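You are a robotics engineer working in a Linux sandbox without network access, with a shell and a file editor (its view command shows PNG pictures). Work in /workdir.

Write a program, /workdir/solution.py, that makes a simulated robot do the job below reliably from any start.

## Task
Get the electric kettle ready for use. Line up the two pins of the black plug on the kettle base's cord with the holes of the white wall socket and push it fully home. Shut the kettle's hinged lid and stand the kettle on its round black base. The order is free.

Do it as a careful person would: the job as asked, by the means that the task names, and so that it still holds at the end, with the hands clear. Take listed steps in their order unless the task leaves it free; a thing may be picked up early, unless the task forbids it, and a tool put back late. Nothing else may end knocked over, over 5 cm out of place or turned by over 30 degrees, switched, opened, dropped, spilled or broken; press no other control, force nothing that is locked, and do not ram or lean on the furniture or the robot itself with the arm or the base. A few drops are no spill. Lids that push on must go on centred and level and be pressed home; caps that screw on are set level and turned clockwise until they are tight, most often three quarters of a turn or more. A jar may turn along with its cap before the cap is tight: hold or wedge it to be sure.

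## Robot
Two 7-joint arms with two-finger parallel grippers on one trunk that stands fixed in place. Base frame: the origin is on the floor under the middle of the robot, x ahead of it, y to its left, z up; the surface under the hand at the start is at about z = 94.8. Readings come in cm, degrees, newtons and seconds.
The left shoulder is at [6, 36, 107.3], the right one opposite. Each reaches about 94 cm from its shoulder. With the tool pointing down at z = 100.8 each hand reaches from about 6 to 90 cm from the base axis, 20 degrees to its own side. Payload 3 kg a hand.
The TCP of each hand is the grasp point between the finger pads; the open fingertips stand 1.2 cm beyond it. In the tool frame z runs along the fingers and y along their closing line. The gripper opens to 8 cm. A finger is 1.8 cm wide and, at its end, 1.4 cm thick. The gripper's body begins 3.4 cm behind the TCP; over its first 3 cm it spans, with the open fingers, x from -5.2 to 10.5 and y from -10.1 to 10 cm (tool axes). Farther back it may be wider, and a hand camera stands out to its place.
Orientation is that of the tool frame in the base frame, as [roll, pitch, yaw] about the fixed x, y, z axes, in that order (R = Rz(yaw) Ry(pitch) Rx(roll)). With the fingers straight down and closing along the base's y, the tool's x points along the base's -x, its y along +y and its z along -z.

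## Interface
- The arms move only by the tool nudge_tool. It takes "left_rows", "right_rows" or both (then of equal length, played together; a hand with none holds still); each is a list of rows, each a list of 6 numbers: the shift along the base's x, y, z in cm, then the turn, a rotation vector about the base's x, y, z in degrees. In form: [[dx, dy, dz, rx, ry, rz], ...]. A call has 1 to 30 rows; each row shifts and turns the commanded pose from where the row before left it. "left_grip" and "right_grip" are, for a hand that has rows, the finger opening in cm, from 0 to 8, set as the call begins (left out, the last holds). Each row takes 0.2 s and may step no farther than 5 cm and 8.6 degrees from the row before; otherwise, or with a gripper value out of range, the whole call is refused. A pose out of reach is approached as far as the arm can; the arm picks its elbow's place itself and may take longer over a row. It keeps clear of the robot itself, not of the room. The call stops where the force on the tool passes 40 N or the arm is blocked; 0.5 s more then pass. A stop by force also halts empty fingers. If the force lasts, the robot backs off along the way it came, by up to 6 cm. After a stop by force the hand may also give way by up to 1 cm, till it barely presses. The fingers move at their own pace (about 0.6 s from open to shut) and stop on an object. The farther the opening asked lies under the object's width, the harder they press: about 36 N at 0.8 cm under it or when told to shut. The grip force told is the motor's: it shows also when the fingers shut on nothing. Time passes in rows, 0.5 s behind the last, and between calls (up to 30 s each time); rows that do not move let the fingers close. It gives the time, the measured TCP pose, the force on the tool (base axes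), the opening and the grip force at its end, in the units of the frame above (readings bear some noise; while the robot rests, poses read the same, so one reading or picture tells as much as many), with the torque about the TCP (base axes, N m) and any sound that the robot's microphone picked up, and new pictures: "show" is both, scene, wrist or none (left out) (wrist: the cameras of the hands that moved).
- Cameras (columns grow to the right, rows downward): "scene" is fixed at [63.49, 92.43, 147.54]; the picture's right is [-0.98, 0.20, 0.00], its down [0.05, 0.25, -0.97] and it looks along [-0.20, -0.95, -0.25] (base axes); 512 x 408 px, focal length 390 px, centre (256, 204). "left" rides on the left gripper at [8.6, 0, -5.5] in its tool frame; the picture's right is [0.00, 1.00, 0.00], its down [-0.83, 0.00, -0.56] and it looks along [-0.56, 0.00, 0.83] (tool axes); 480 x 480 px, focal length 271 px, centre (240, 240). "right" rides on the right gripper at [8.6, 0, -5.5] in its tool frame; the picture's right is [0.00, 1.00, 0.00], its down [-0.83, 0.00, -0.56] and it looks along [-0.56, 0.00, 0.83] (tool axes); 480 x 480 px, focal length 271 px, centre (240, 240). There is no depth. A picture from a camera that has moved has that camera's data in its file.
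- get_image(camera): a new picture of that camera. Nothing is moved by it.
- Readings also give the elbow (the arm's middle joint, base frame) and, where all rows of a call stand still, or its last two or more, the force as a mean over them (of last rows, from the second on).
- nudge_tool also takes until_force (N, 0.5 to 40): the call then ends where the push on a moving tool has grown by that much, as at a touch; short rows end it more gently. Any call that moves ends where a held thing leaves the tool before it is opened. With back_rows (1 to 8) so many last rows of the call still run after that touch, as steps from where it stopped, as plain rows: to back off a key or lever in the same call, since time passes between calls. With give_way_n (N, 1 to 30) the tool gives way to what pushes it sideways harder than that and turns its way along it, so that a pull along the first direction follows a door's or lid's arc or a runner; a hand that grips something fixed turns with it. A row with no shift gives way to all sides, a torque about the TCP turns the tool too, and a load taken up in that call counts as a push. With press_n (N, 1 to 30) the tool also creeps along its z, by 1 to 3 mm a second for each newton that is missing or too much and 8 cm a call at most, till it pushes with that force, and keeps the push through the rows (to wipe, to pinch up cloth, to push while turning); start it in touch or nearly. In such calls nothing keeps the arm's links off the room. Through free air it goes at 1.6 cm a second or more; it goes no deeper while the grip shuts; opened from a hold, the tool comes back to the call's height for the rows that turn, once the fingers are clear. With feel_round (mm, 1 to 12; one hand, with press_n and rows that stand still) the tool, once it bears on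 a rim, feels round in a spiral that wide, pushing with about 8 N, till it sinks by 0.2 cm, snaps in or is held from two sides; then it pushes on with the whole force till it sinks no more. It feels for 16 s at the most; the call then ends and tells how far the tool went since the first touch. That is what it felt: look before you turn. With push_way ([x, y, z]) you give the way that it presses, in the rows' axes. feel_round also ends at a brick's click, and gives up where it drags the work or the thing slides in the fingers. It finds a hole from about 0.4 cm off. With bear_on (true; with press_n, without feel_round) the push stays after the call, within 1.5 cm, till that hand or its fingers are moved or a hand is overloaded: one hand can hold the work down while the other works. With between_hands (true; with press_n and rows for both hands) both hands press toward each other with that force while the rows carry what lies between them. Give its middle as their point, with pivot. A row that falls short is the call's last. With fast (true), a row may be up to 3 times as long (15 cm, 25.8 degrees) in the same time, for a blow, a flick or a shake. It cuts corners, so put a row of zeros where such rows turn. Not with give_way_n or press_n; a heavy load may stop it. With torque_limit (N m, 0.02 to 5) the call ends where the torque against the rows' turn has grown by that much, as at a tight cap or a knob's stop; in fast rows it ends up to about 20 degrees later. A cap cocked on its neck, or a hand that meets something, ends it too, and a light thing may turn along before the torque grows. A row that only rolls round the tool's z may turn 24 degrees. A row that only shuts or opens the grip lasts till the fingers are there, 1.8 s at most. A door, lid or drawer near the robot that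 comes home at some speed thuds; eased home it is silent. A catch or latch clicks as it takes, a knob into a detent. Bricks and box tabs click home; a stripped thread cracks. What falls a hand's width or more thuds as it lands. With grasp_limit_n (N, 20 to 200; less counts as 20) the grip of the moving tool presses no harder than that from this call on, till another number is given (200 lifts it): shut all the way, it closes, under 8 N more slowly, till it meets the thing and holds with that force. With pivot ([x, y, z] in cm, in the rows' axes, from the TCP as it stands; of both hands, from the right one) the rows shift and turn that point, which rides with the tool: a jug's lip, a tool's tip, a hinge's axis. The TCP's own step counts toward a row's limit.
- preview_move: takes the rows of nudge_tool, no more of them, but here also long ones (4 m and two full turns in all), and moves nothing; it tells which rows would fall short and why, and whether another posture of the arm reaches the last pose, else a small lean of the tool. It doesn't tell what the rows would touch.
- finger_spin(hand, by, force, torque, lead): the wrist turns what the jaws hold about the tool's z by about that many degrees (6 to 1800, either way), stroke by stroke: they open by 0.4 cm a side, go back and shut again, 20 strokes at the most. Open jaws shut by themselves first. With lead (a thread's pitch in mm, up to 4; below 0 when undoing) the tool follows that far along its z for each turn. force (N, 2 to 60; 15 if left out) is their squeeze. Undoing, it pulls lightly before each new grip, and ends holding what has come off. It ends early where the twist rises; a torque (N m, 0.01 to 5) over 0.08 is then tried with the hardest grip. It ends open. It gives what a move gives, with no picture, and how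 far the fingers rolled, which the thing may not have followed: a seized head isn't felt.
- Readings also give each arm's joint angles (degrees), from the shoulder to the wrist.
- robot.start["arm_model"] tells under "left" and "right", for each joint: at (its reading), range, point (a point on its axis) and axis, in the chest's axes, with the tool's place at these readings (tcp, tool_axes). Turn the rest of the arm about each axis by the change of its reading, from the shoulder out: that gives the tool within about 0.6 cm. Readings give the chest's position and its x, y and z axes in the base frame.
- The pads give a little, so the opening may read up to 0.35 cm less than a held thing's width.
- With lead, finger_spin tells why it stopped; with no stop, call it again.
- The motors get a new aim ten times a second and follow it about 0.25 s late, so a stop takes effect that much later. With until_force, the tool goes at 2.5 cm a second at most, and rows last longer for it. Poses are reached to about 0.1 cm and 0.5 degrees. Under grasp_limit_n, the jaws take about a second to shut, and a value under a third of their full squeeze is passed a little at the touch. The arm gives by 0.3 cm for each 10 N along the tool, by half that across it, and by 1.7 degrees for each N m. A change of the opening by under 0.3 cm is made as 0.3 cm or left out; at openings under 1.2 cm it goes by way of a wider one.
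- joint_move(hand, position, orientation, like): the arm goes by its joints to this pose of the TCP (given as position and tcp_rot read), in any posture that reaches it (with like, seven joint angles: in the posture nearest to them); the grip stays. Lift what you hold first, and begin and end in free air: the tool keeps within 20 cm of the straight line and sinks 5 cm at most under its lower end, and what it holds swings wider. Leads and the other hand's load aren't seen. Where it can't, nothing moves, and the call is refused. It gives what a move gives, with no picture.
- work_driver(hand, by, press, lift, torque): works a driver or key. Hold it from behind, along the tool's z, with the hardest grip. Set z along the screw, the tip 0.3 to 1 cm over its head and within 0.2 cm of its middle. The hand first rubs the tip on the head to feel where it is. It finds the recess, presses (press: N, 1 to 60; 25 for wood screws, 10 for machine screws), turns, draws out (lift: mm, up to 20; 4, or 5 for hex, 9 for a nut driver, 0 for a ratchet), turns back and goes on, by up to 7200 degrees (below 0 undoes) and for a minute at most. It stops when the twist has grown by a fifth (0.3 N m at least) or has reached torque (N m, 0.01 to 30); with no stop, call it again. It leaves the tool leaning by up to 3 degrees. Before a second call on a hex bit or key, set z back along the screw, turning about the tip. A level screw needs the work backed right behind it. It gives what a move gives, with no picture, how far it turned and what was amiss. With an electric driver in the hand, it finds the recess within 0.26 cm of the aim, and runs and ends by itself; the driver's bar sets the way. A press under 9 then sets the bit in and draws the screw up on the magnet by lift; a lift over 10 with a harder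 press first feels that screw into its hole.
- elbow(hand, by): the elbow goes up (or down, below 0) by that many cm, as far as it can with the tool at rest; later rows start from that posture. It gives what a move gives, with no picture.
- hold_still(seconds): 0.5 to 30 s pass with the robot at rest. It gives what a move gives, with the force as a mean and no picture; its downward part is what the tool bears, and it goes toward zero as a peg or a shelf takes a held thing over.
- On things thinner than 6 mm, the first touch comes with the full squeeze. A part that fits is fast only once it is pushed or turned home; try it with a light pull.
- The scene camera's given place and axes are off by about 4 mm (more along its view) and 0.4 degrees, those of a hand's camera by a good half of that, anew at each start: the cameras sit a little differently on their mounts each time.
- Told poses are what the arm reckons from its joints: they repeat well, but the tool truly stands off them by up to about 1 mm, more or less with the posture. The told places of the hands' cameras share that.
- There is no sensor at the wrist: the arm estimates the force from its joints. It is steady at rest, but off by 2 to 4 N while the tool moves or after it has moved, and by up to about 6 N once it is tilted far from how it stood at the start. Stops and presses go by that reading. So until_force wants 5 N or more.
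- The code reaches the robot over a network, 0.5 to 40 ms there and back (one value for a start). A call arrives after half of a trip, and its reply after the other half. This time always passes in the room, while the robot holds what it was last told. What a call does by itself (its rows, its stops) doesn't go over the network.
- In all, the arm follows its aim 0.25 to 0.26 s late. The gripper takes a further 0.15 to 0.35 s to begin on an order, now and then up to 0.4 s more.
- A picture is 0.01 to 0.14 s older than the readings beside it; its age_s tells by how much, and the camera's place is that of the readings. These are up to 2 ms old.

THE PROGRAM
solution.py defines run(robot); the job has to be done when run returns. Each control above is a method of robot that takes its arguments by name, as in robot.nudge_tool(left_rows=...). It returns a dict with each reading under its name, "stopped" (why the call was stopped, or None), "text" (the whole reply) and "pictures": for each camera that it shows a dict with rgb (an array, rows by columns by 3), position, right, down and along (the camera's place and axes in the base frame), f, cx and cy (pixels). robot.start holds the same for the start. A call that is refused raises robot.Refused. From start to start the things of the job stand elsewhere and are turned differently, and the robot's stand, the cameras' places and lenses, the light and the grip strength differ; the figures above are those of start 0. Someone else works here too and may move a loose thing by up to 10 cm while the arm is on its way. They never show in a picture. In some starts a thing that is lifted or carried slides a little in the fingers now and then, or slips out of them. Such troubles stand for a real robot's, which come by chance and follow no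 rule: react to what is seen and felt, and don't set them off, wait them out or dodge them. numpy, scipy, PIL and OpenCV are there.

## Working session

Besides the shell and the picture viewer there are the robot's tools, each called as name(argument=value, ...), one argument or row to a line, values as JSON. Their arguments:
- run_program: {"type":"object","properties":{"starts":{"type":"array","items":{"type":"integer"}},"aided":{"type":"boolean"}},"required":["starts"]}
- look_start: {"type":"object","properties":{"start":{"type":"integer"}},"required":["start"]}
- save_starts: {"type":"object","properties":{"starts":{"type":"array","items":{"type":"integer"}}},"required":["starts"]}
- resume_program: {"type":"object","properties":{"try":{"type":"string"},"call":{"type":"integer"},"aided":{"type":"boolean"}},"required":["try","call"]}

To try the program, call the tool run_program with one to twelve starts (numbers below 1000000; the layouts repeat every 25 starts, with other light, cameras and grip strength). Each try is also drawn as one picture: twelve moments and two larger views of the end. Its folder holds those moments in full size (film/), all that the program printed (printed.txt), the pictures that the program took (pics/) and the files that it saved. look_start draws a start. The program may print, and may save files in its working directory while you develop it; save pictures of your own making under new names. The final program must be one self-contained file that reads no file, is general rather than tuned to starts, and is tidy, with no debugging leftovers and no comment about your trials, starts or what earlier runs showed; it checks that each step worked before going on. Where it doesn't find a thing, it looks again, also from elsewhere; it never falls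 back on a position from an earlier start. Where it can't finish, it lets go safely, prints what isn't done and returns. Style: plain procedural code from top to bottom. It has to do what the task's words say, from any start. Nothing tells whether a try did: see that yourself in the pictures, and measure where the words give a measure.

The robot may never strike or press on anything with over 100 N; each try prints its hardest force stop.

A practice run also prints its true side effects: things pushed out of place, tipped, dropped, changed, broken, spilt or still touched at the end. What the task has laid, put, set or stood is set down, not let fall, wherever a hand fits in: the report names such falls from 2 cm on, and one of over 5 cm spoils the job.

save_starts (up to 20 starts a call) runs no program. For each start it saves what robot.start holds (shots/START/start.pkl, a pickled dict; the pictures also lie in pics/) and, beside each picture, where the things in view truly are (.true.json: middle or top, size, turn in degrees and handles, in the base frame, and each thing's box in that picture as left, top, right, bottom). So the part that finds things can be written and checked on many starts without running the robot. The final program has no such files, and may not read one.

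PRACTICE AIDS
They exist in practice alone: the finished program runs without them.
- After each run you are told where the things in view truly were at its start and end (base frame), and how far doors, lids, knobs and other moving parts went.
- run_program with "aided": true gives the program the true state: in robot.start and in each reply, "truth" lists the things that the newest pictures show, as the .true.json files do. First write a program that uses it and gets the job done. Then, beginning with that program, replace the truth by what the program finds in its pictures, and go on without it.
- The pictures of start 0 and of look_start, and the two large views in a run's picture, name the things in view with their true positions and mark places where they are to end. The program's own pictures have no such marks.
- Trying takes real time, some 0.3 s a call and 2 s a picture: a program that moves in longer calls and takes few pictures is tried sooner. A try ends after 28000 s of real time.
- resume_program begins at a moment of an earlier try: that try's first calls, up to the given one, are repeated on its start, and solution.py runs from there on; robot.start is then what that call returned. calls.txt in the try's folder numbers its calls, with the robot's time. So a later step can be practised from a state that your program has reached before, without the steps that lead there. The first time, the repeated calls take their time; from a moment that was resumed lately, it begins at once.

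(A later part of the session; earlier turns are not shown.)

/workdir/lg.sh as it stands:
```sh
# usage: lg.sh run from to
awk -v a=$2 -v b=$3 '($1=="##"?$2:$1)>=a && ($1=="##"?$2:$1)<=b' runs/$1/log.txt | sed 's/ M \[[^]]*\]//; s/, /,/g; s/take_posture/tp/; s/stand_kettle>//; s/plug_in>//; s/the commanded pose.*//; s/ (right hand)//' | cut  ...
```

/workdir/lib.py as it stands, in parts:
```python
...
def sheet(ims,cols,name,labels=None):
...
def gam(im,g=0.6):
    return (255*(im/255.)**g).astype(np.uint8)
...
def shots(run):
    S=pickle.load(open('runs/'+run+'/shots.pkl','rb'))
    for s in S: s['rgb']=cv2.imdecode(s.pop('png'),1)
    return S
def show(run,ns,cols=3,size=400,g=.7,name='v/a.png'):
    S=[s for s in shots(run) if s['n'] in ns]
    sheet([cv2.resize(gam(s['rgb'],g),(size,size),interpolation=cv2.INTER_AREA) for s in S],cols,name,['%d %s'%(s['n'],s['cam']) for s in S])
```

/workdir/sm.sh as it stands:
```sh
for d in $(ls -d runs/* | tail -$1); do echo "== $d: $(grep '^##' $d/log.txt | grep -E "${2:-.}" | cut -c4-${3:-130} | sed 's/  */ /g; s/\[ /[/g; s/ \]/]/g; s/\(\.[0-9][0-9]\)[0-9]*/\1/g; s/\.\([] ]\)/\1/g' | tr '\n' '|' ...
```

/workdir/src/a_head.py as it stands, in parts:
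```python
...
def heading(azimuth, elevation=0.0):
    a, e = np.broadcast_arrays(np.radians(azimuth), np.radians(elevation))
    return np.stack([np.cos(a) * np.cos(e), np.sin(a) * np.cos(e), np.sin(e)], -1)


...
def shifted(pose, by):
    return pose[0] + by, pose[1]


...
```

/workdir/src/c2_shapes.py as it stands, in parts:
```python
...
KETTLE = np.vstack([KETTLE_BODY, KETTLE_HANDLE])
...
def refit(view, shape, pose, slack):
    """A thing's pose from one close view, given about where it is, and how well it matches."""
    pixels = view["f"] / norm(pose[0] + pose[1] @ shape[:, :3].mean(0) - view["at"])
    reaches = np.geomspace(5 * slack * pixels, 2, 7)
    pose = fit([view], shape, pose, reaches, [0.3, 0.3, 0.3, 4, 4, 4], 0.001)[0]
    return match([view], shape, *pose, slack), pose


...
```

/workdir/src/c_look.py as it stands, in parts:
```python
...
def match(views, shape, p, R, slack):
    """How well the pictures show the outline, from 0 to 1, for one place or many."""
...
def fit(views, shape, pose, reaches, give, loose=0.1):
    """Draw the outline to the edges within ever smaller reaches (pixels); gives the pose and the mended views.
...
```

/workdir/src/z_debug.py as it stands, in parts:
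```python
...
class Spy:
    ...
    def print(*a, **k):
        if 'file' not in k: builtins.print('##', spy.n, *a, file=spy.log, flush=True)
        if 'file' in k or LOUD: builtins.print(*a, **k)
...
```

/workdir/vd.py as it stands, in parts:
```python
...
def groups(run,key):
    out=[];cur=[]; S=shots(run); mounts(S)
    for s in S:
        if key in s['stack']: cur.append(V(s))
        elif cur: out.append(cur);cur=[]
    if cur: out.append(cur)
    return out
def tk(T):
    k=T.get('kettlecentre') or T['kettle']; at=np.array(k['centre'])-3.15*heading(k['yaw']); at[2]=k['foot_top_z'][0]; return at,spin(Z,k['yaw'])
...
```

run_program(
  starts=[9,1,2,3,4,13],
  aided=true,
)

```text
start 9: the program ran to its end; ended at 317 s after 200 calls; force stops 0; side effects: none; picture: runs/022_start9/film.png
truly, at the start (base frame, cm): kettle plug middle [76.9, -16.8, 96.8], turned -43.0 degrees; wall socket middle [95.2, -16.5, 103.6], turned -90.0 degrees; kettle lid middle [35.2, 13.2, 114.7], turned to -0.0 degrees (shut 0.0, open 82.0); kettle middle [34.7, 15.9, 104.6], turned 101.0 degrees; kettle base top [85.9, -1.9, 96.5], turned -169.0 degrees; kettle switch middle [43.7, 20.1, 97.0], turned to 0.0 degrees (shut 0.0, open 14.0); breaded croquette middle [55.7, 18.0, 96.2]; breaded croquette middle [56.6, 12.7, 96.2]; measuring jug middle [74.5, 29.0, 102.0], turned -90.0 degrees; side plate middle [56.5, 35.0, 95.8], turned -90.0 degrees; steel pan middle [56.5, 10.0, 96.8], turned -90.0 degrees
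truly, at the end (base frame, cm): kettle plug middle [93.8, -16.5, 103.6], turned -90.0 degrees; wall socket middle [95.2, -16.5, 103.6], turned -90.0 degrees; kettle lid middle [86.0, -2.0, 116.3], turned to -0.0 degrees (shut 0.0, open 82.0); kettle middle [83.2, -2.4, 106.2], turned -170.0 degrees; kitchen scale middle [80.0, -30.0, 95.7], turned -90.0 degrees; kettle base cord middle [87.1, -15.5, 97.0]; dish cloth middle [58.2, -22.2, 94.9], its own corners [[47.8, -11.3, 95.1], [47.2, -32.0, 94.9], [68.1, -32.7, 94.9], [68.6, -12.0, 94.9]], 100% lying open; teacup middle [102.0, -22.0, 113.1], turned -40.0 degrees; kettle base middle [86.0, -1.9, 95.9], turned -149.0 degrees; teacup middle [102.0, -9.5, 113.1], turned -50.0 degrees; kettle switch middle [79.2, 6.7, 98.6], turned to 0.0 degrees (shut 0.0, open 14.0); breaded croquette middle [56.5, 2.0, 96.2]; light switch rocker middle [93.4, -42.0, 134.3], turned to 7.0 degrees (shut -7.0, open 7.0); breaded croquette middle [57.4, 7.4, 96.2]; teacup middle [102.0, 3.0, 113.1], turned -60.0 degrees; steel pan middle [56.5, 10.0, 96.8], turned -90.0 degrees
truly, parts that move: kettle lid turns from 0 (shut) to 82 (open) degrees: -0 at the start, -0 to -0 on the way, -0 at the end; kettle switch turns from 0 (shut) to 14 (open) degrees: 0 at the start, 0 to 0 on the way, 0 at the end; soap pump slides from 0 (shut) to 14 (open) mm: -0 at the start, -0 to -0 on the way, -0 at the end; light switch rocker turns from -7 (shut) to 7 (open) degrees: 7 at the start, 7 to 7 on the way, 7 at the end; kitchen scale tare button slides from 0 (shut) to 2 (open) mm: -0 at the start, -0 to -0 on the way, -0 at the end

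start 1: the program ran to its end; ended at 336 s after 212 calls; force stops 0; side effects: none; picture: runs/022_start1/film.png
truly, at the start (base frame, cm): kettle plug middle [75.2, -21.3, 96.9], turned -63.0 degrees; wall socket middle [95.2, -21.5, 103.6], turned -90.0 degrees; kettle lid middle [33.6, 15.2, 120.4], turned to 81.8 degrees (shut 0.0, open 82.0); kettle middle [32.5, 13.3, 104.6], turned 58.0 degrees; kettle base top [83.8, -5.9, 96.5], turned -169.0 degrees; kettle switch middle [42.0, 10.3, 97.0], turned to 0.0 degrees (shut 0.0, open 14.0); breaded croquette middle [55.7, 13.0, 96.2]; side plate middle [56.5, 30.0, 95.8], turned -90.0 degrees
truly, at the end (base frame, cm): kettle plug middle [93.7, -21.5, 103.6], turned -90.0 degrees; wall socket middle [95.2, -21.5, 103.6], turned -90.0 degrees; kettle lid middle [85.8, -4.1, 116.3], turned to -0.0 degrees (shut 0.0, open 82.0); kettle middle [83.0, -4.5, 106.2], turned -170.0 degrees; kitchen scale middle [80.0, -35.0, 95.7], turned -90.0 degrees; kettle base cord middle [87.6, -18.8, 96.4]; dish cloth middle [58.2, -27.2, 94.9], its own corners [[47.8, -16.4, 95.1], [47.2, -37.0, 94.9], [68.1, -37.7, 94.9], [68.6, -17.0, 94.9]], 100% lying open; teacup middle [102.0, -27.0, 113.1], turned -40.0 degrees; kettle base middle [86.0, -3.8, 95.9], turned -145.0 degrees; teacup middle [102.0, -14.5, 113.1], turned -50.0 degrees; breaded croquette middle [56.5, -3.0, 96.2]; kettle switch middle [78.9, 4.6, 98.6], turned to 0.0 degrees (shut 0.0, open 14.0); breaded croquette middle [57.4, 2.4, 96.2]; teacup middle [102.0, -2.0, 113.1], turned -60.0 degrees; steel pan middle [56.5, 5.0, 96.8], turned -90.0 degrees; breaded croquette middle [56.6, 7.6, 96.2]
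truly, parts that move: kettle lid turns from 0 (shut) to 82 (open) degrees: 81.8 at the start, -0 to 81.8 on the way, -0 at the end; kettle switch turns from 0 (shut) to 14 (open) degrees: 0 at the start, 0 to 0 on the way, 0 at the end; soap pump slides from 0 (shut) to 14 (open) mm: -0 at the start, -0 to -0 on the way, -0 at the end; kitchen scale tare button slides from 0 (shut) to 2 (open) mm: -0 at the start, -0 to -0 on the way, -0 at the end

start 2: the program ran to its end; ended at 596 s after 356 calls; force stops 0; side effects: none; picture: runs/022_start2/film.png
truly, at the start (base frame, cm): kettle plug middle [77.5, -27.9, 96.9], turned 29.0 degrees; wall socket middle [100.2, -26.5, 103.6], turned -90.0 degrees; kettle lid middle [33.6, 11.0, 120.4], turned to 81.8 degrees (shut 0.0, open 82.0); kettle middle [34.9, 9.2, 104.6], turned 123.0 degrees; kettle base top [89.9, -13.6, 96.5], turned -169.0 degrees
truly, at the end (base frame, cm): kettle plug middle [98.8, -26.5, 103.6], turned -90.0 degrees; wall socket middle [100.2, -26.5, 103.6], turned -90.0 degrees; kettle lid middle [65.9, -26.8, 114.8], turned to -0.0 degrees (shut 0.0, open 82.0); kettle middle [63.3, -27.7, 104.7], turned -160.0 degrees; kettle base top [89.9, -6.6, 96.5], turned -119.0 degrees; kettle switch middle [57.8, -19.3, 97.1], turned to 0.0 degrees (shut 0.0, open 14.0); dish cloth middle [63.2, -32.2, 94.9], its own corners [[52.8, -21.3, 95.1], [52.2, -41.9, 94.9], [73.0, -42.6, 94.9], [73.6, -21.9, 94.9]], 100% lying open; breaded croquette middle [61.5, -8.0, 96.2]; kitchen scale tare button middle [76.4, -45.5, 96.7], slid to -0.0 (shut 0.0, open 0.2); breaded croquette middle [62.4, -2.6, 96.2]
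truly, parts that move: kettle lid turns from 0 (shut) to 82 (open) degrees: 81.8 at the start, -0 to 81.8 on the way, -0 at the end; kettle switch turns from 0 (shut) to 14 (open) degrees: 0 at the start, 0 to 0 on the way, 0 at the end; kitchen scale tare button slides from 0 (shut) to 2 (open) mm: -0 at the start, -0 to -0 on the way, -0 at the end; light switch rocker turns from -7 (shut) to 7 (open) degrees: 7 at the start, 7 to 7 on the way, 7 at the end; soap pump slides from 0 (shut) to 14 (open) mm: -0 at the start, -0 to -0 on the way, -0 at the end

start 3: the program ran to its end; ended at 280 s after 183 calls; force stops 0; side effects: none; picture: runs/022_start3/film.png
truly, at the start (base frame, cm): kettle plug middle [78.3, -20.5, 96.9], turned -68.0 degrees; wall socket middle [95.2, -21.5, 103.6], turned -90.0 degrees; kettle lid middle [27.5, -1.1, 120.4], turned to 81.8 degrees (shut 0.0, open 82.0); kettle middle [27.2, 1.1, 104.6], turned -84.0 degrees; kettle base top [85.9, -4.9, 96.5], turned -169.0 degrees; light switch rocker middle [93.3, -47.0, 134.3], turned to 7.0 degrees (shut -7.0, open 7.0); dish cloth middle [58.2, -27.2, 94.9], its own corners [[47.8, -16.4, 95.1], [47.2, -37.0, 94.9], [68.1, -37.7, 94.9], [68.6, -17.0, 94.9]], 100% lying open; kitchen scale tare button middle [71.4, -40.5, 96.7], slid to -0.0 (shut 0.0, open 0.2)
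truly, at the end (base frame, cm): kettle plug middle [93.8, -21.5, 103.6], turned -90.0 degrees; wall socket middle [95.2, -21.5, 103.6], turned -90.0 degrees; kettle lid middle [85.6, -5.3, 116.3], turned to -0.0 degrees (shut 0.0, open 82.0); kettle middle [82.9, -5.7, 106.2], turned -170.0 degrees; kitchen scale middle [80.0, -35.0, 95.7], turned -90.0 degrees; dish cloth middle [58.2, -27.2, 94.9], its own corners [[47.8, -16.4, 95.1], [47.2, -37.0, 94.9], [68.1, -37.7, 94.9], [68.6, -17.0, 94.9]], 100% lying open; kettle base cord middle [87.6, -19.6, 96.4]; kettle base middle [86.0, -5.0, 95.9], turned -145.0 degrees; teacup middle [102.0, -27.0, 113.1], turned -40.0 degrees; breaded croquette middle [56.5, -3.0, 96.2]; kettle switch middle [78.9, 3.4, 98.6], turned to 0.0 degrees (shut 0.0, open 14.0); teacup middle [102.0, -14.5, 113.1], turned -50.0 degrees; breaded croquette middle [57.4, 2.4, 96.2]; steel pan middle [56.5, 5.0, 96.8], turned -90.0 degrees; teacup middle [102.0, -2.0, 113.1], turned -60.0 degrees; breaded croquette middle [56.6, 7.6, 96.2]
truly, parts that move: kettle lid turns from 0 (shut) to 82 (open) degrees: 81.8 at the start, -0 to 81.8 on the way, -0 at the end; light switch rocker turns from -7 (shut) to 7 (open) degrees: 7 at the start, 7 to 7 on the way, 7 at the end; kitchen scale tare button slides from 0 (shut) to 2 (open) mm: -0 at the start, -0 to -0 on the way, -0 at the end; kettle switch turns from 0 (shut) to 14 (open) degrees: 0 at the start, 0 to 0 on the way, 0 at the end; spray bottle trigger turns from 0 (shut) to 20 (open) degrees: -0 at the start, -0 to -0 on the way, -0 at the end

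start 4: the program ran to its end; ended at 339 s after 210 calls; force stops 0; side effects: none; picture: runs/022_start4/film.png
truly, at the start (base frame, cm): kettle plug middle [70.0, -6.6, 96.9], turned -18.0 degrees; wall socket middle [95.2, -21.5, 103.6], turned -90.0 degrees; kettle lid middle [28.4, 4.8, 120.4], turned to 81.8 degrees (shut 0.0, open 82.0); kettle middle [28.1, 7.0, 104.6], turned -83.0 degrees; kettle base top [84.4, -4.6, 96.5], turned 178.0 degrees
truly, at the end (base frame, cm): kettle plug middle [93.8, -21.5, 103.6], turned -90.0 degrees; wall socket middle [95.2, -21.5, 103.6], turned -90.0 degrees; kettle lid middle [85.9, -10.8, 116.3], turned to -0.0 degrees (shut 0.0, open 82.0); kettle middle [83.1, -11.3, 106.2], turned -170.0 degrees; kitchen scale middle [80.0, -35.0, 95.7], turned -90.0 degrees; dish cloth middle [58.2, -27.2, 94.9], its own corners [[47.8, -16.3, 95.1], [47.2, -37.0, 94.9], [68.1, -37.7, 94.9], [68.6, -17.0, 94.9]], 100% lying open; kettle base cord middle [92.9, -22.5, 96.6]; teacup middle [102.0, -27.0, 113.1], turned -40.0 degrees; kettle base middle [86.0, -10.8, 95.9], turned -105.0 degrees; teacup middle [102.0, -14.5, 113.1], turned -50.0 degrees; light switch rocker middle [93.4, -47.0, 134.3], turned to 7.0 degrees (shut -7.0, open 7.0); kettle switch middle [79.1, -2.2, 98.6], turned to 0.0 degrees (shut 0.0, open 14.0); breaded croquette middle [56.5, -3.0, 96.2]; teacup middle [102.0, -2.0, 113.1], turned -60.0 degrees; tumbler middle [113.0, -20.0, 114.6], turned -90.0 degrees; breaded croquette middle [57.4, 2.4, 96.2]
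truly, parts that move: kettle lid turns from 0 (shut) to 82 (open) degrees: 81.8 at the start, -0 to 81.8 on the way, -0 at the end; kettle switch turns from 0 (shut) to 14 (open) degrees: 0 at the start, 0 to 0 on the way, 0 at the end; kitchen scale tare button slides from 0 (shut) to 2 (open) mm: -0 at the start, -0 to -0 on the way, -0 at the end; light switch rocker turns from -7 (shut) to 7 (open) degrees: 7 at the start, 7 to 7 on the way, 7 at the end

start 13: the program ran to its end; ended at 338 s after 203 calls; force stops 0; side effects: none; picture: runs/022_start13/film.png
truly, at the start (base frame, cm): kettle plug middle [63.2, -12.7, 96.9], turned 120.0 degrees; wall socket middle [95.2, -21.5, 103.6], turned -90.0 degrees; kettle lid middle [32.6, 9.5, 120.4], turned to 81.8 degrees (shut 0.0, open 82.0); kettle middle [30.5, 10.2, 104.6], turned -20.0 degrees; kettle base top [84.7, -7.4, 96.5], turned 146.0 degrees; breaded croquette middle [55.7, 13.0, 96.2]; breaded croquette middle [56.6, 7.7, 96.2]; steel pan middle [56.5, 5.0, 96.8], turned -90.0 degrees; breaded croquette middle [57.4, 2.4, 96.2]; side plate middle [56.5, 30.0, 95.8], turned -90.0 degrees; breaded croquette middle [56.5, -3.0, 96.2]
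truly, at the end (base frame, cm): kettle plug middle [93.7, -21.5, 103.6], turned -90.0 degrees; wall socket middle [95.2, -21.5, 103.6], turned -90.0 degrees; kettle lid middle [85.7, -8.3, 116.3], turned to -0.0 degrees (shut 0.0, open 82.0); kettle middle [82.9, -8.8, 106.2], turned -170.0 degrees; kitchen scale middle [80.0, -35.0, 95.7], turned -90.0 degrees; dish cloth middle [58.2, -27.2, 94.9], its own corners [[47.8, -16.3, 95.1], [47.2, -37.0, 94.9], [68.1, -37.7, 94.9], [68.6, -17.0, 94.9]], 100% lying open; kettle base cord middle [89.0, -20.1, 97.3]; kettle base middle [85.9, -8.3, 95.9], turned -142.0 degrees; teacup middle [102.0, -27.0, 113.1], turned -40.0 degrees; kettle switch middle [78.9, 0.3, 98.6], turned to 0.0 degrees (shut 0.0, open 14.0); teacup middle [102.0, -14.5, 113.1], turned -50.0 degrees; breaded croquette middle [56.5, -3.0, 96.2]; breaded croquette middle [57.4, 2.4, 96.2]; light switch rocker middle [93.4, -47.0, 134.3], turned to 7.0 degrees (shut -7.0, open 7.0); steel pan middle [56.5, 5.0, 96.8], turned -90.0 degrees; teacup middle [102.0, -2.0, 113.1], turned -60.0 degrees
truly, parts that move: kettle lid turns from 0 (shut) to 82 (open) degrees: 81.8 at the start, -0 to 81.8 on the way, -0 at the end; kettle switch turns from 0 (shut) to 14 (open) degrees: 0 at the start, 0 to 0 on the way, 0 at the end; light switch rocker turns from -7 (shut) to 7 (open) degrees: 7 at the start, 7 to 7 on the way, 7 at the end; kitchen scale tare button slides from 0 (shut) to 2 (open) mm: -0 at the start, -0 to -0 on the way, -0 at the end
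```

```bash
cd /workdir; sh sm.sh 6
```

```text
== runs/022_start1: 65 plug total [1.04 0.77] up [-0.02 0.08 1]|65 E plug 1.04 [-0.2 -0.1 -0] [5 1 -0] 7|86 E inhand [0.1 0.1 -0.2] [-0 -1 -0] 92|88 E inhand [0.1 -0 -0.2] [0 -0 0] 91|90 went [1.26 0.05 -0.17] [-10.2 -1.3 -3.7]|96 pushed snap [-18.3 -1.8 -4]|106 plug_gap 0.92 [0 -0.02 -0.08] [0.04 1.25 0.37]|145 REFUSED {'position': [26.0, 27.2, 132.1], 'like': [69.4, -83.8, -10.6, 144.1, -31.0, 88.6, -77.0]}|211 seated 0.74 [0.35 0.01 -0.13] 0.74 0.12|
== runs/022_start13: 64 plug total [0.98 0.73] up [-0.01 -0.02 1]|64 E plug 0.98 [-0.1 0 0.1] [-1 1 -1] 0|88 E inhand [0 0 -0.2] [0 1 -0] 90|90 E inhand [-0 0 -0.1] [0 -0 0] 91|92 went [1.18 0.02 -0.13] [-8.4 -1.7 -0.7]|97 pushed snap [-15.6 -1.3 -2.3]|107 plug_gap 0.92 [-0.04 -0.02 -0.03] [0.05 0.86 0.06]|131 check_kettle 0.14 [0.14 -1.08 -0.16]|131 TROUBLE stand_kettle the kettle has been moved|203 seated 0.74 [0.18 0.12 0.17] 0.78 0.05|
== runs/022_start2: 63 plug total [1.05 0.79] up [0 0.14 0.99]|63 E plug 1.05 [-0 -0.1 -0] [8 -0 1] 8|89 E inhand [0.1 0 0] [0 -1 -0] 89|91 E inhand [0 -0 0.1] [-0 2 0] 89|93 went [1.36 -0 0.02] [-7.9 0 0.9]|98 pushed snap [-17.8 -0.5 0.7]|109 plug_gap 0.91 [-0.05 0.01 -0.05] [0.14 1.16 -0.69]|116 E base 0.74 [0.1 -0.3 -0.1]|154 REFUSED {'position': [28.1, 23.0, 132.1], 'like': [66.2, -75.7, -10.9, 143.8, -29.0, 80.4, -77.0]}|203 kettle_grasp 0.71 [8.05 0.04 17.01] 5.16|207 kettle_grasp 0.61 [8.04 0.06 17.06] 12.68|219 seated 0.79 [-0.16 -1.67 0.76] 0.27 0.13|219 TROUBLE stand_kettle the kettle does not sit on its base|229 seated 0.80 [-0.15 -1.66 0.78] 0.33 0.11|270 E base 0.56 [-0.9 0 0.1]|282 TROUBLE stand_kettle the kettle has been moved|293 E base 0.63 [-0.5 0.1 -0.2]|305 TROUBLE stand_kettle the kettle has been moved|329 TROUBLE stand_kettle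 the kettle has been moved|353 TROUBLE stand_kettle the kettle has been moved|355 Not done: standing the kettle on its base (the kettle has been moved).|
== runs/022_start3: 68 plug total [1.12 0.81] up [-0.01 -0.01 1]|68 E plug 1.12 [-0 -0.2 0] [-1 0 -0] 1|89 E inhand [0 0 -0.1] [-0 -2 -0] 92|91 E inhand [0 0 -0] [-0 -0 0] 90|93 went [1.22 0.05 -0.04] [-13.1 -0.9 2.4]|99 pushed snap [-19.2 -1.3 2.6]|109 plug_gap 0.92 [-0.01 -0.01 -0.06] [0.27 1.51 0.75]|183 seated 0.75 [0.18 -0.1 0.02] 0.67 0.10|
== runs/022_start4: 67 plug total [1.03 0.87] up [-0.05 0.03 1]|67 E plug 1.03 [-0.1 -0.1 -0] [1 3 -0] 3|89 E inhand [0.1 0.1 -0.2] [0 -0 -1] 91|91 E inhand [0.1 0 -0.1] [0 0 -0] 91|93 went [1.22 0.05 -0.2] [-9 -1.4 -4.2]|99 pushed snap [-18.2 -2.8 -4]|109 plug_gap 0.92 [-0.07 -0.07 -0.08] [-0.05 0.97 -0.55]|134 check_kettle 0.19 [0.26 -1.21 -0.23]|134 TROUBLE stand_kettle the kettle has been moved|210 seated 0.76 [0.37 0.17 -0.04] 0.55 0.02|
== runs/022_start9: 55 plug total [0.97 0.7] up [-0.06 0.34 0.94]|55 E plug 0.97 [-0.2 -0.1 -0.1] [20 4 1] 20|76 E inhand [0.1 -0 -0.2] [-0 2 -0] 90|78 E inhand [0 0 -0.1] [0 0 0] 91|80 went [1.35 0.08 -0.15] [-5.3 0.8 -3.6]|87 pushed snap [-19.9 -2.3 -2.9]|96 plug_gap 0.92 [-0.05 -0.04 -0.05] [0 1.55 -0.04]|137 REFUSED {'position': [28.2, 28.6, 132.1], 'like': [65.6, -83.0, -13.5, 143.7, -31.3, 86.3, -81.5]}|199 seated 0.76 [0.4 0.16 -0.15] 0.31 0.10|
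```

```bash
cd /workdir; sh lg.sh 022_start2 196 212 210 | sed 's/carry_kettle>//; s/lead_kettle>//; s/plug\[[^ ]*//'; python - <<'EOF'
from lib import *
last=None
for s in shots('022_start2'):
    t=s['truth'].get('kettle basetop'); k=s['truth']['kettlecentre']
    v=(t['top'],t['yaw'],k['centre'] if s['n']>255 else None)
    if v!=last: print(s['n'],s['stack'][-2:],v)
    last=v
show('022_start2',[203,207,209,282,305,329],3,400)
EOF
grep -E '^(28[0-2]) ' runs/022_start2/log.txt | cut -c1-250
```

```text
196 320.5 follow>tp r [63.08,-33.27,114.92] [48,-13,-50,127,42,44,-85] F [-0.9,0.5,-9.5] w 2.38    ttle[65.9,-29.2,107.6]/-125.0/0
197 321.4 follow>tp r [65.0,-32.82,115.6] [50,-11,-51,124,43,40,-81] F [-0.5,0.3,-9.0] w 2.38    ttle[68.2,-29.0,108.3]/-130.0/0
198 322.4 follow>tp r [68.21,-31.83,115.62] [54,-6,-52,122,46,33,-73] F [-0.3,0.7,-9.4] w 2.38    ttle[72.0,-28.6,108.3]/-140.0/0
199 323.3 kettle_grasp>snap r [68.21,-31.79,115.6] [54,-6,-52,122,46,33,-73] F [-0.7,-0.2,-9.6] w 2.38    ttle[72.0,-28.6,108.3]/-140.0/0
200 324.6 follow>tp r [71.68,-30.73,115.65] [54,2,-51,117,50,27,-64] F [-0.7,0.0,-8.6] w 2.38    ttle[76.0,-28.2,108.3]/-150.0/0
201 325.6 follow>tp r [75.27,-29.39,115.65] [54,11,-50,112,51,22,-53] F [-0.9,0.2,-9.6] w 2.38    ttle[79.9,-27.6,108.3]/-160.0/0
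202 326.8 follow>tp r [79.0,-28.16,115.62] [56,22,-53,104,48,22,-36] F [-6.1,-0.8,-6.1] w 2.38    ttle[83.4,-27.0,107.9]/-171.0/4
203 327.7 kettle_grasp>snap r [79.04,-28.17,115.65] [55,22,-53,104,47,22,-36] F [-6.5,-0.6,-6.8] w 2.38    ttle[83.4,-27.0,107.9]/-171.0/4
## 203 kettle_grasp 0.7120797671852159 [ 8.05  0.04 17.01] 5.167799277227921
204 328.9 follow>tp r [80.35,-23.5,115.85] [58,26,-53,101,46,18,-32] F [-6.0,-3.1,-5.9] w 2.38    ttle[84.6,-23.4,107.7]/-171.0/6
205 329.8 follow>tp r [81.71,-18.97,116.17] [58,31,-52,96,43,18,-24] F [-5.9,-3.6,0.1] w 2.38    ttle[85.8,-19.6,107.8]/-171.0/11
206 330.7 follow>tp r [82.94,-14.29,116.17] [59,36,-51,90,42,20,-19] F [-4.0,-2.5,-0.6] w 2.38    ttle[87.1,-15.0,107.8]/-171.0/12
207 331.6 kettle_grasp>snap r [82.95,-14.25,116.18] [59,36,-51,90,42,20,-18] F [-4.3,-2.5,-0.1] w 2.38    ttle[87.1,-15.0,107.9]/-171.0/12
## 207 kettle_grasp 0.6163735153763543 [ 8.04  0.06 17.06] 12.68050227994679
208 333.0 glide r [83.11,-14.25,115.03] [48,32,-35,91,57,8,-32] F [-5.6,-2.3,4.0] w 2.38    ttle[87.9,-14.0,107.0]/-169.0/5
209 334.7 set_down>glide r [83.1,-14.38,115.03] [48,31,-34,91,57,8,-32] F [-1.9,-1.2,-3.1] w 2.38  stopped in row 6: the force on the tool changed by as much as was asked; the  
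210 337.5 release r [82.99,-14.41,115.15] [48,31,-34,92,57,8,-32] F [-0.3,-1.2,2.0] w 7.99    ttle[87.8,-14.8,106.9]/-170.0/0
211 339.4 glide r [75.83,-16.24,119.75] [63,15,-46,109,45,4,-25] F [0.6,0.4,-0.7] w 7.99    ttle[87.8,-14.9,106.9]/-170.0/0
212 342.1 kettle_seated>look>travel>tp r [73.3,-14.8,119.14] [64,13,-42,108,82,1,-14] F [0.6,-0.5,-0.1] w 7.99    ttle[87.8,-14.9,106.9]/-170.0/0
0 [] ([89.9, -13.6, 96.5], -169.0, None)
89 ['plug_before_socket', 'snap'] ([91.0, -11.7, 96.5], -164.0, None)
91 ['plug_before_socket', 'snap'] ([91.0, -11.9, 96.5], -160.0, None)
104 ['look', 'snap'] ([91.0, -12.4, 96.5], -148.0, None)
203 ['kettle_grasp', 'snap'] ([91.0, -12.5, 96.5], -144.0, None)
207 ['kettle_grasp', 'snap'] ([91.0, -7.3, 96.5], -120.0, None)
214 ['look', 'snap'] ([91.0, -6.7, 96.5], -106.0, None)
248 ['kettle_grasp', 'snap'] ([89.9, -6.6, 96.5], -119.0, None)
256 ['kettle_grasp', 'snap'] ([89.9, -6.6, 96.5], -119.0, [67.4, -25.5, 109.0])
258 ['kettle_grasp', 'snap'] ([89.9, -6.6, 96.5], -119.0, [63.2, -27.5, 109.1])
266 ['look', 'snap'] ([89.9, -6.6, 96.5], -119.0, [63.3, -27.7, 104.7])
280 461.3 stand_kettle>carry_kettle>take_kettle>come_to_kettle>travel>take_posture r [52.52, -24.75, 124.4] [14, -29, 2, 131, -10, 54, -22] F [0.4, -0.3, -0.3] M [0.06, 0.08, 0.11] w 7.99   plug[98.8, -26.5, 103.6]/-90.0/91 ttle[63.3, -27.7, 104.7]/-
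281 462.8 stand_kettle>carry_kettle>take_kettle>come_to_kettle>travel>take_posture r [53.17, -31.18, 119.48] [19, -36, -14, 151, 7, 20, -20] F [0.0, 0.3, -1.5] M [0.12, 0.07, 0.04] w 7.99   plug[98.8, -26.5, 103.6]/-90.0/91 ttle[63.3, -27.7, 104.7]/-
282 463.7 stand_kettle>carry_kettle>take_kettle>come_to_kettle>check_kettle>snap r [53.18, -31.2, 119.48] [19, -36, -14, 151, 7, 20, -20] F [0.3, 0.5, -0.8] M [0.06, 0.15, 0.07] w 7.99   plug[98.8, -26.5, 103.6]/-90.0/91 ttle[63.3, -27.7, 104.7]/-160
```

View /workdir/v/a.png

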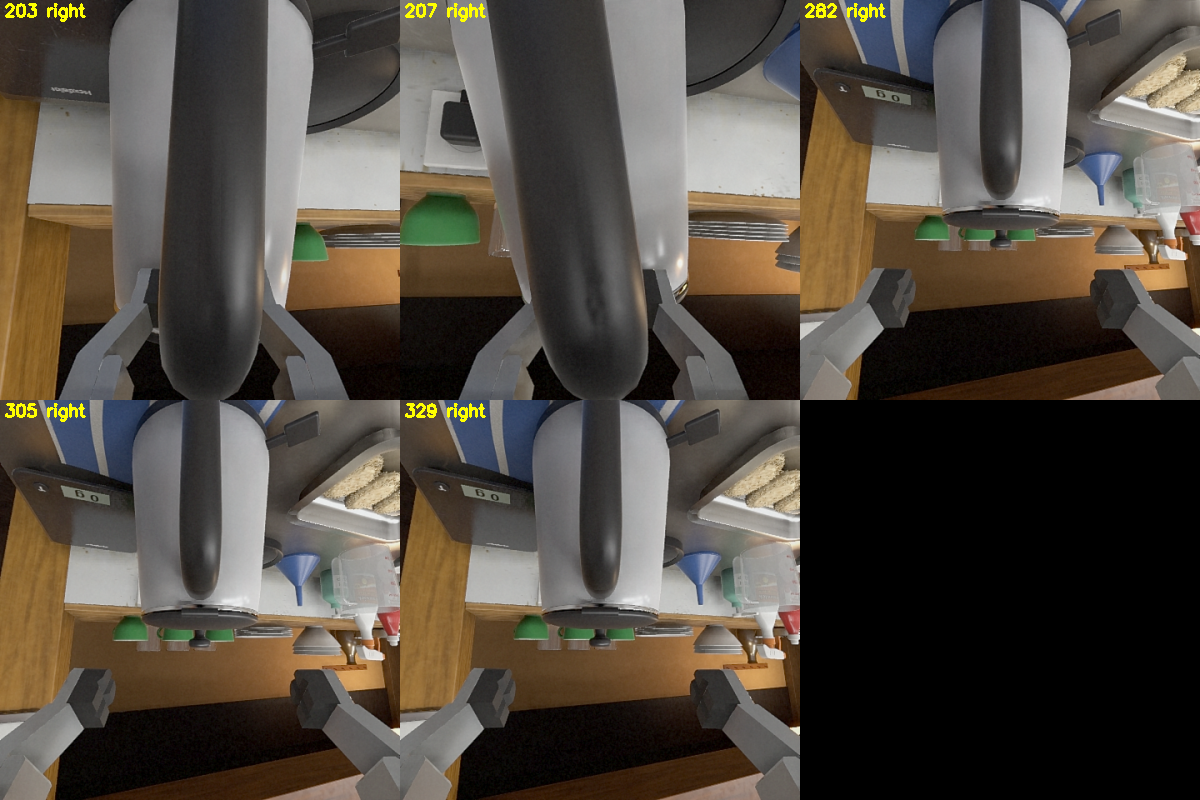

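```bash
cd /workdir; python - <<'EOF'
from lib import *
ims=[];lab=[]
for r in ['022_start2','022_start1','022_start3','022_start4','022_start9','022_start13','015_start8','015_start10','015_start20','014_start0','014_start5']:
    S=[s for s in shots(r) if 'find_base' in s['stack']][:3]
    for s in (S[:2] if r=='022_start2' else S[:1]):
        ims.append(cv2.resize(gam(s['rgb'],.7),(330,330),interpolation=cv2.INTER_AREA)); lab.append('%s %d'%(r[9:],s['n']))
sheet(ims,4,'v/a.png',lab)
EOF
```

```text
(no output)
```

View /workdir/v/a.png

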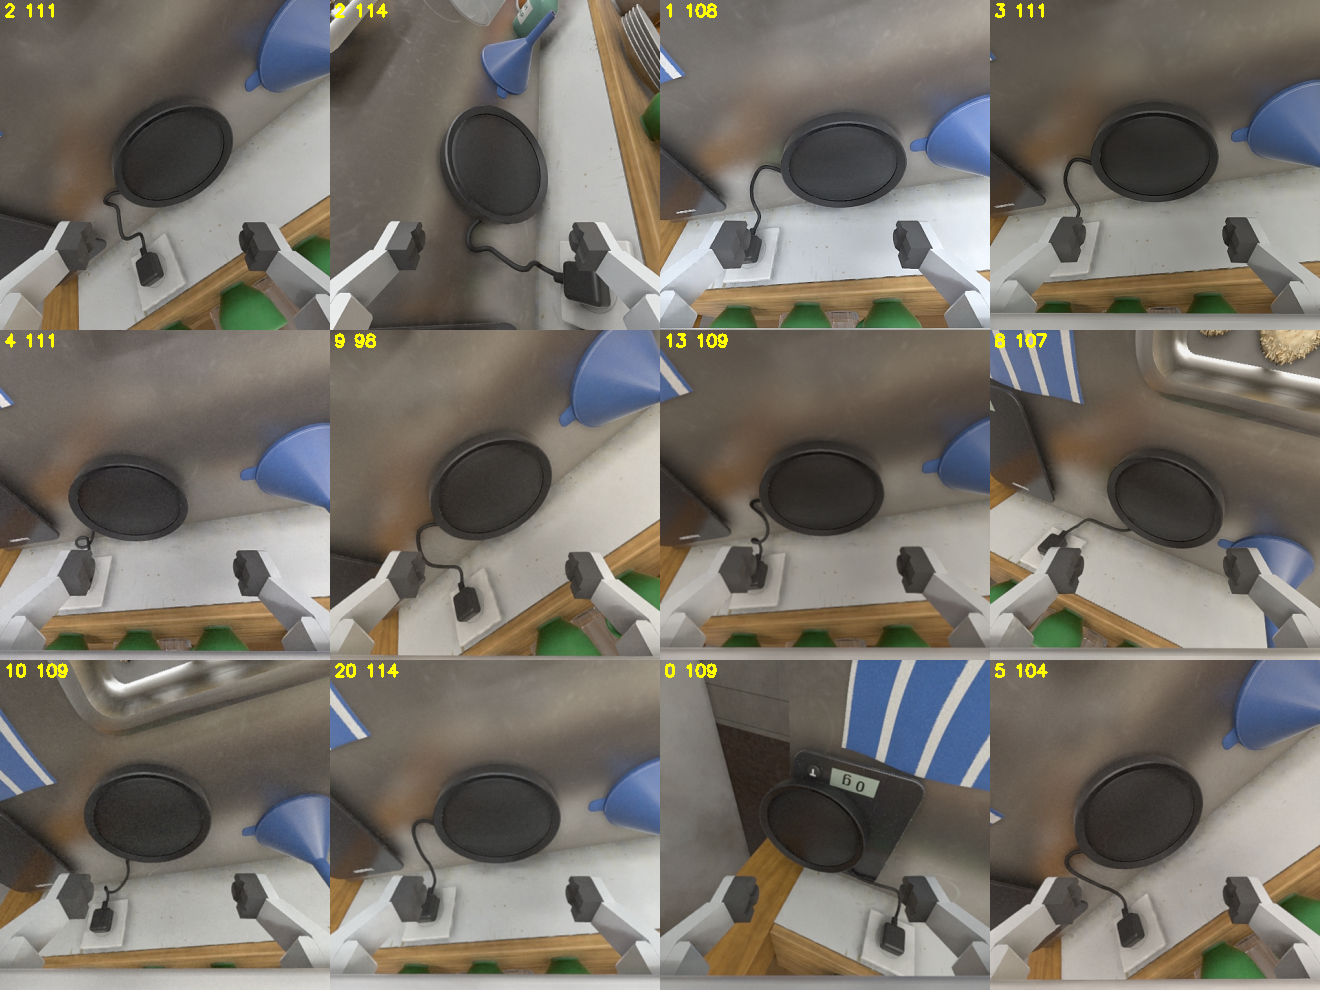

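```bash
cd /workdir; cat vd.py; python - <<'EOF'
import re,glob,numpy as np
for f in sorted(glob.glob('runs/02[2]*/log.txt')+glob.glob('runs/01[45]*/log.txt')):
    out=[];prev=None;fz=[]
    for l in open(f):
        if l.startswith('##') or 'carry_kettle' not in l or ' w 2.' not in l or 'set_down' in l or '>take ' in l: 
            if not l.startswith('##'): prev=None
            continue
        F=np.array(eval(re.search(r'F (\[.*?\])',l)[1])); Mm=np.array(eval(re.search(r'M (\[.*?\])',l)[1]))
        if prev is not None and 'take_posture' in l: out.append((np.linalg.norm(F-prev[0]),np.linalg.norm(Mm-prev[1]))); fz.append(F[2])
        prev=F,Mm
    if out: o=np.array(out); print(f[5:-8],np.sort(o[:,0])[-4:].round(1),np.sort(o[:,1])[-4:].round(2),min(fz),max(fz))
EOF
```

```text
import warnings; warnings.simplefilter('ignore')
from lib import *
from solution import *
import solution as M, time
np.set_printoptions(precision=2,suppress=True,linewidth=170)
def V(s):
    KNOWN['reading']=s['reading']; KNOWN['held']=s['cam']!='scene' and 1.5<s['reading'][s['cam']+'_grip_width']<4.1; v=prepare(s,s['cam'],KNOWN['held']); v['rgb']=s['rgb']; v['n']=s['n']; v['truth']=s['truth']; v['reading']=s['reading']; return v
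def mounts(S):
    MOUNTS.clear()
    for s in S:
        if s['n']==0 and s['cam'] in HANDS:
            KNOWN['reading']=s['reading']; measure_mount(prepare(s,s['cam'],True),s['cam'])
def groups(run,key):
    out=[];cur=[]; S=shots(run); mounts(S)
    for s in S:
        if key in s['stack']: cur.append(V(s))
        elif cur: out.append(cur);cur=[]
    if cur: out.append(cur)
    return out
def tk(T):
    k=T.get('kettlecentre') or T['kettle']; at=np.array(k['centre'])-3.15*heading(k['yaw']); at[2]=k['foot_top_z'][0]; return at,spin(Z,k['yaw'])
def tp(T):
    t=T.get('kettle plugcentre') or T['kettle plug']; return np.array(t['centre'])+.95*Z,spin(Z,t['yaw'])
def over(v,shape,pose,rad,size=320,c=None,g=.6,mask=False):
    c=pose[0] if c is None else c
    u=project(v,c); r=rad*v['f']/norm(c-v['at'])
    rgb=v['rgb'].copy()
    if mask: rgb[np.isnan(v['light']),1]=0
    im=np.ascontiguousarray(crop(rgb,u[0]+.5,u[1]+.5,r,size,g))
    if shape is not None:
        P,D,ok=outline(v,shape,*pose)
        for q,s in zip(project(v,P[ok]),shape[ok,13]):
            cv2.circle(im,tuple(int(x) for x in np.round(((q-u)*size/2/r+size/2-.5)*4)),5,(255,0,0) if s>0 else (0,255,0),-1,cv2.LINE_AA,2)
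    return im
014_start0 [2.8 2.9 3.  3.4] [0.28 0.36 0.39 0.43] -12.6 -7.3
014_start24 [2.1 2.2 2.2 2.4] [0.28 0.31 0.34 0.36] -10.1 -8.6
014_start5 [2.4 2.5 2.6 2.7] [0.38 0.43 0.45 0.48] -10.8 -7.3
014_start6 [2.1 2.8 2.9 3.1] [0.31 0.32 0.32 0.39] -10.7 -8.0
015_start10 [2.1 2.2 2.5 2.5] [0.2  0.24 0.25 0.37] -10.3 -8.0
015_start11 [2.2 2.8 3.7 3.8] [0.34 0.35 0.36 0.36] -10.7 -6.5
015_start20 [2.8 2.8 3.2 3.3] [0.31 0.36 0.37 0.38] -8.6 -5.9
015_start24 [1.6 1.8 1.9 2.4] [0.24 0.29 0.31 0.31] -10.4 -8.0
015_start8 [2.6 3.  3.1 3.3] [0.41 0.45 0.45 0.48] -9.3 -5.7
015_start9 [ 3.5  7.2  8.4 14.1] [0.41 0.49 0.59 0.99] -11.1 12.4
022_start1 [1.8 1.8 1.9 2.3] [0.22 0.23 0.28 0.37] -9.7 -6.9
022_start13 [2.5 2.7 3.  3.3] [0.26 0.27 0.34 0.4 ] -10.1 -6.5
022_start2 [2.3 2.7 6.  6.3] [0.28 0.31 0.57 0.62] -10.6 0.1
022_start3 [2.8 2.9 3.3 3.8] [0.47 0.49 0.54 0.66] -5.7 -1.9
022_start4 [2.5 2.6 3.1 3.8] [0.36 0.37 0.38 0.39] -11.0 -7.5
022_start9 [2.1 2.1 2.3 2.4] [0.27 0.3  0.34 0.46] -10.9 -8.4
```

```bash
cd /workdir; cat > t9.py <<'EOF'
from vd import *
import glob
for r in sorted(glob.glob('runs/022*')+glob.glob('runs/01[45]*')):
    out=[]
    for g in groups(r[5:],'check_kettle'):
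        v=g[0]; k=tk(v['truth'])
        s,p=refit(v,KETTLE,k,0.3); d=norm(p[0]+15*p[1][:,2]-k[0]-15*Z)
        m=[]
        for dist in (1.5,3):
            m.append(max(match([v],KETTLE,*fit([v],KETTLE,shifted(k,dist*heading(a)),(6,4,3,2),[.2,.2,.2,1,1,1],.001)[0],0.3) for a in range(0,360,45)))
        m0=min(match([v],KETTLE,*fit([v],KETTLE,shifted(k,.4*heading(a)),(6,4,3,2),[.2,.2,.2,1,1,1],.001)[0],0.3) for a in range(0,360,90))
        out.append('%d: %.2f d%.1f [%.2f %.2f %.2f]'%(v['n'],s,d,m0,*m))
    print(r[5:],' | '.join(out))
EOF
python t9.py
```

```text
014_start0 20: 0.64 d0.4 [0.64 0.46 0.23] | 130: 0.77 d0.2 [0.75 0.59 0.36] | 159: 0.76 d0.2 [0.75 0.59 0.30] | 201: 0.71 d0.4 [0.72 0.64 0.44]
014_start24 20: 0.63 d0.2 [0.62 0.48 0.26] | 309: 0.76 d0.5 [0.77 0.56 0.33] | 345: 0.66 d0.5 [0.67 0.59 0.47]
014_start5 20: 0.49 d0.2 [0.42 0.42 0.41] | 126: 0.76 d0.2 [0.73 0.68 0.34]
014_start6 20: 0.60 d0.3 [0.55 0.48 0.25] | 132: 0.62 d0.4 [0.63 0.59 0.26] | 167: 0.66 d0.4 [0.64 0.57 0.42]
015_start10 20: 0.62 d0.5 [0.60 0.50 0.31] | 132: 0.72 d0.4 [0.71 0.58 0.25] | 163: 0.64 d0.7 [0.49 0.51 0.45]
015_start11 21: 0.58 d0.3 [0.54 0.46 0.35] | 138: 0.72 d0.5 [0.54 0.58 0.42]
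015_start20 19: 0.50 d0.5 [0.51 0.45 0.28] | 134: 0.59 d0.4 [0.57 0.57 0.22] | 170: 0.61 d0.5 [0.60 0.55 0.44]
015_start24 20: 0.64 d0.5 [0.63 0.46 0.24] | 183: 0.74 d0.5 [0.77 0.55 0.33] | 219: 0.69 d0.5 [0.69 0.65 0.58] | 249: 0.68 d0.7 [0.70 0.60 0.50]
015_start8 20: 0.62 d0.5 [0.62 0.59 0.23] | 125: 0.78 d0.2 [0.76 0.61 0.34] | 164: 0.64 d0.5 [0.52 0.68 0.51]
015_start9 19: 0.53 d0.4 [0.39 0.41 0.51] | 261: 0.75 d0.2 [0.74 0.56 0.32] | 299: 0.71 d0.5 [0.75 0.62 0.47]
022_start1 19: 0.52 d0.4 [0.48 0.47 0.22] | 128: 0.55 d0.3 [0.54 0.51 0.20] | 162: 0.72 d0.6 [0.50 0.71 0.54]
022_start13 19: 0.59 d0.5 [0.56 0.45 0.29] | 131: 0.45 d0.6 [0.39 0.39 0.20] | 156: 0.60 d1.2 [0.55 0.48 0.32]
022_start2 19: 0.63 d0.3 [0.63 0.48 0.26] | 131: 0.77 d0.5 [0.75 0.58 0.33] | 170: 0.67 d0.4 [0.53 0.64 0.45] | 243: 0.75 d1.2 [0.71 0.62 0.52] | 282: 0.68 d1.5 [0.73 0.67 0.38] | 305: 0.62 d1.3 [0.72 0.67 0.36] | 329: 0.63 d1.3 [0.68 0.68 0.38] | 353: 0.65 d1.3 [0.69 0.67 0.36]
022_start3 19: 0.57 d0.3 [0.56 0.48 0.25] | 135: 0.72 d0.4 [0.49 0.68 0.45]
022_start4 20: 0.58 d0.5 [0.56 0.44 0.25] | 134: 0.56 d0.4 [0.44 0.54 0.33] | 163: 0.79 d0.3 [0.49 0.64 0.47]
022_start9 19: 0.52 d0.4 [0.40 0.40 0.49] | 117: 0.76 d0.2 [0.76 0.58 0.32] | 153: 0.77 d0.4 [0.70 0.63 0.50]
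```

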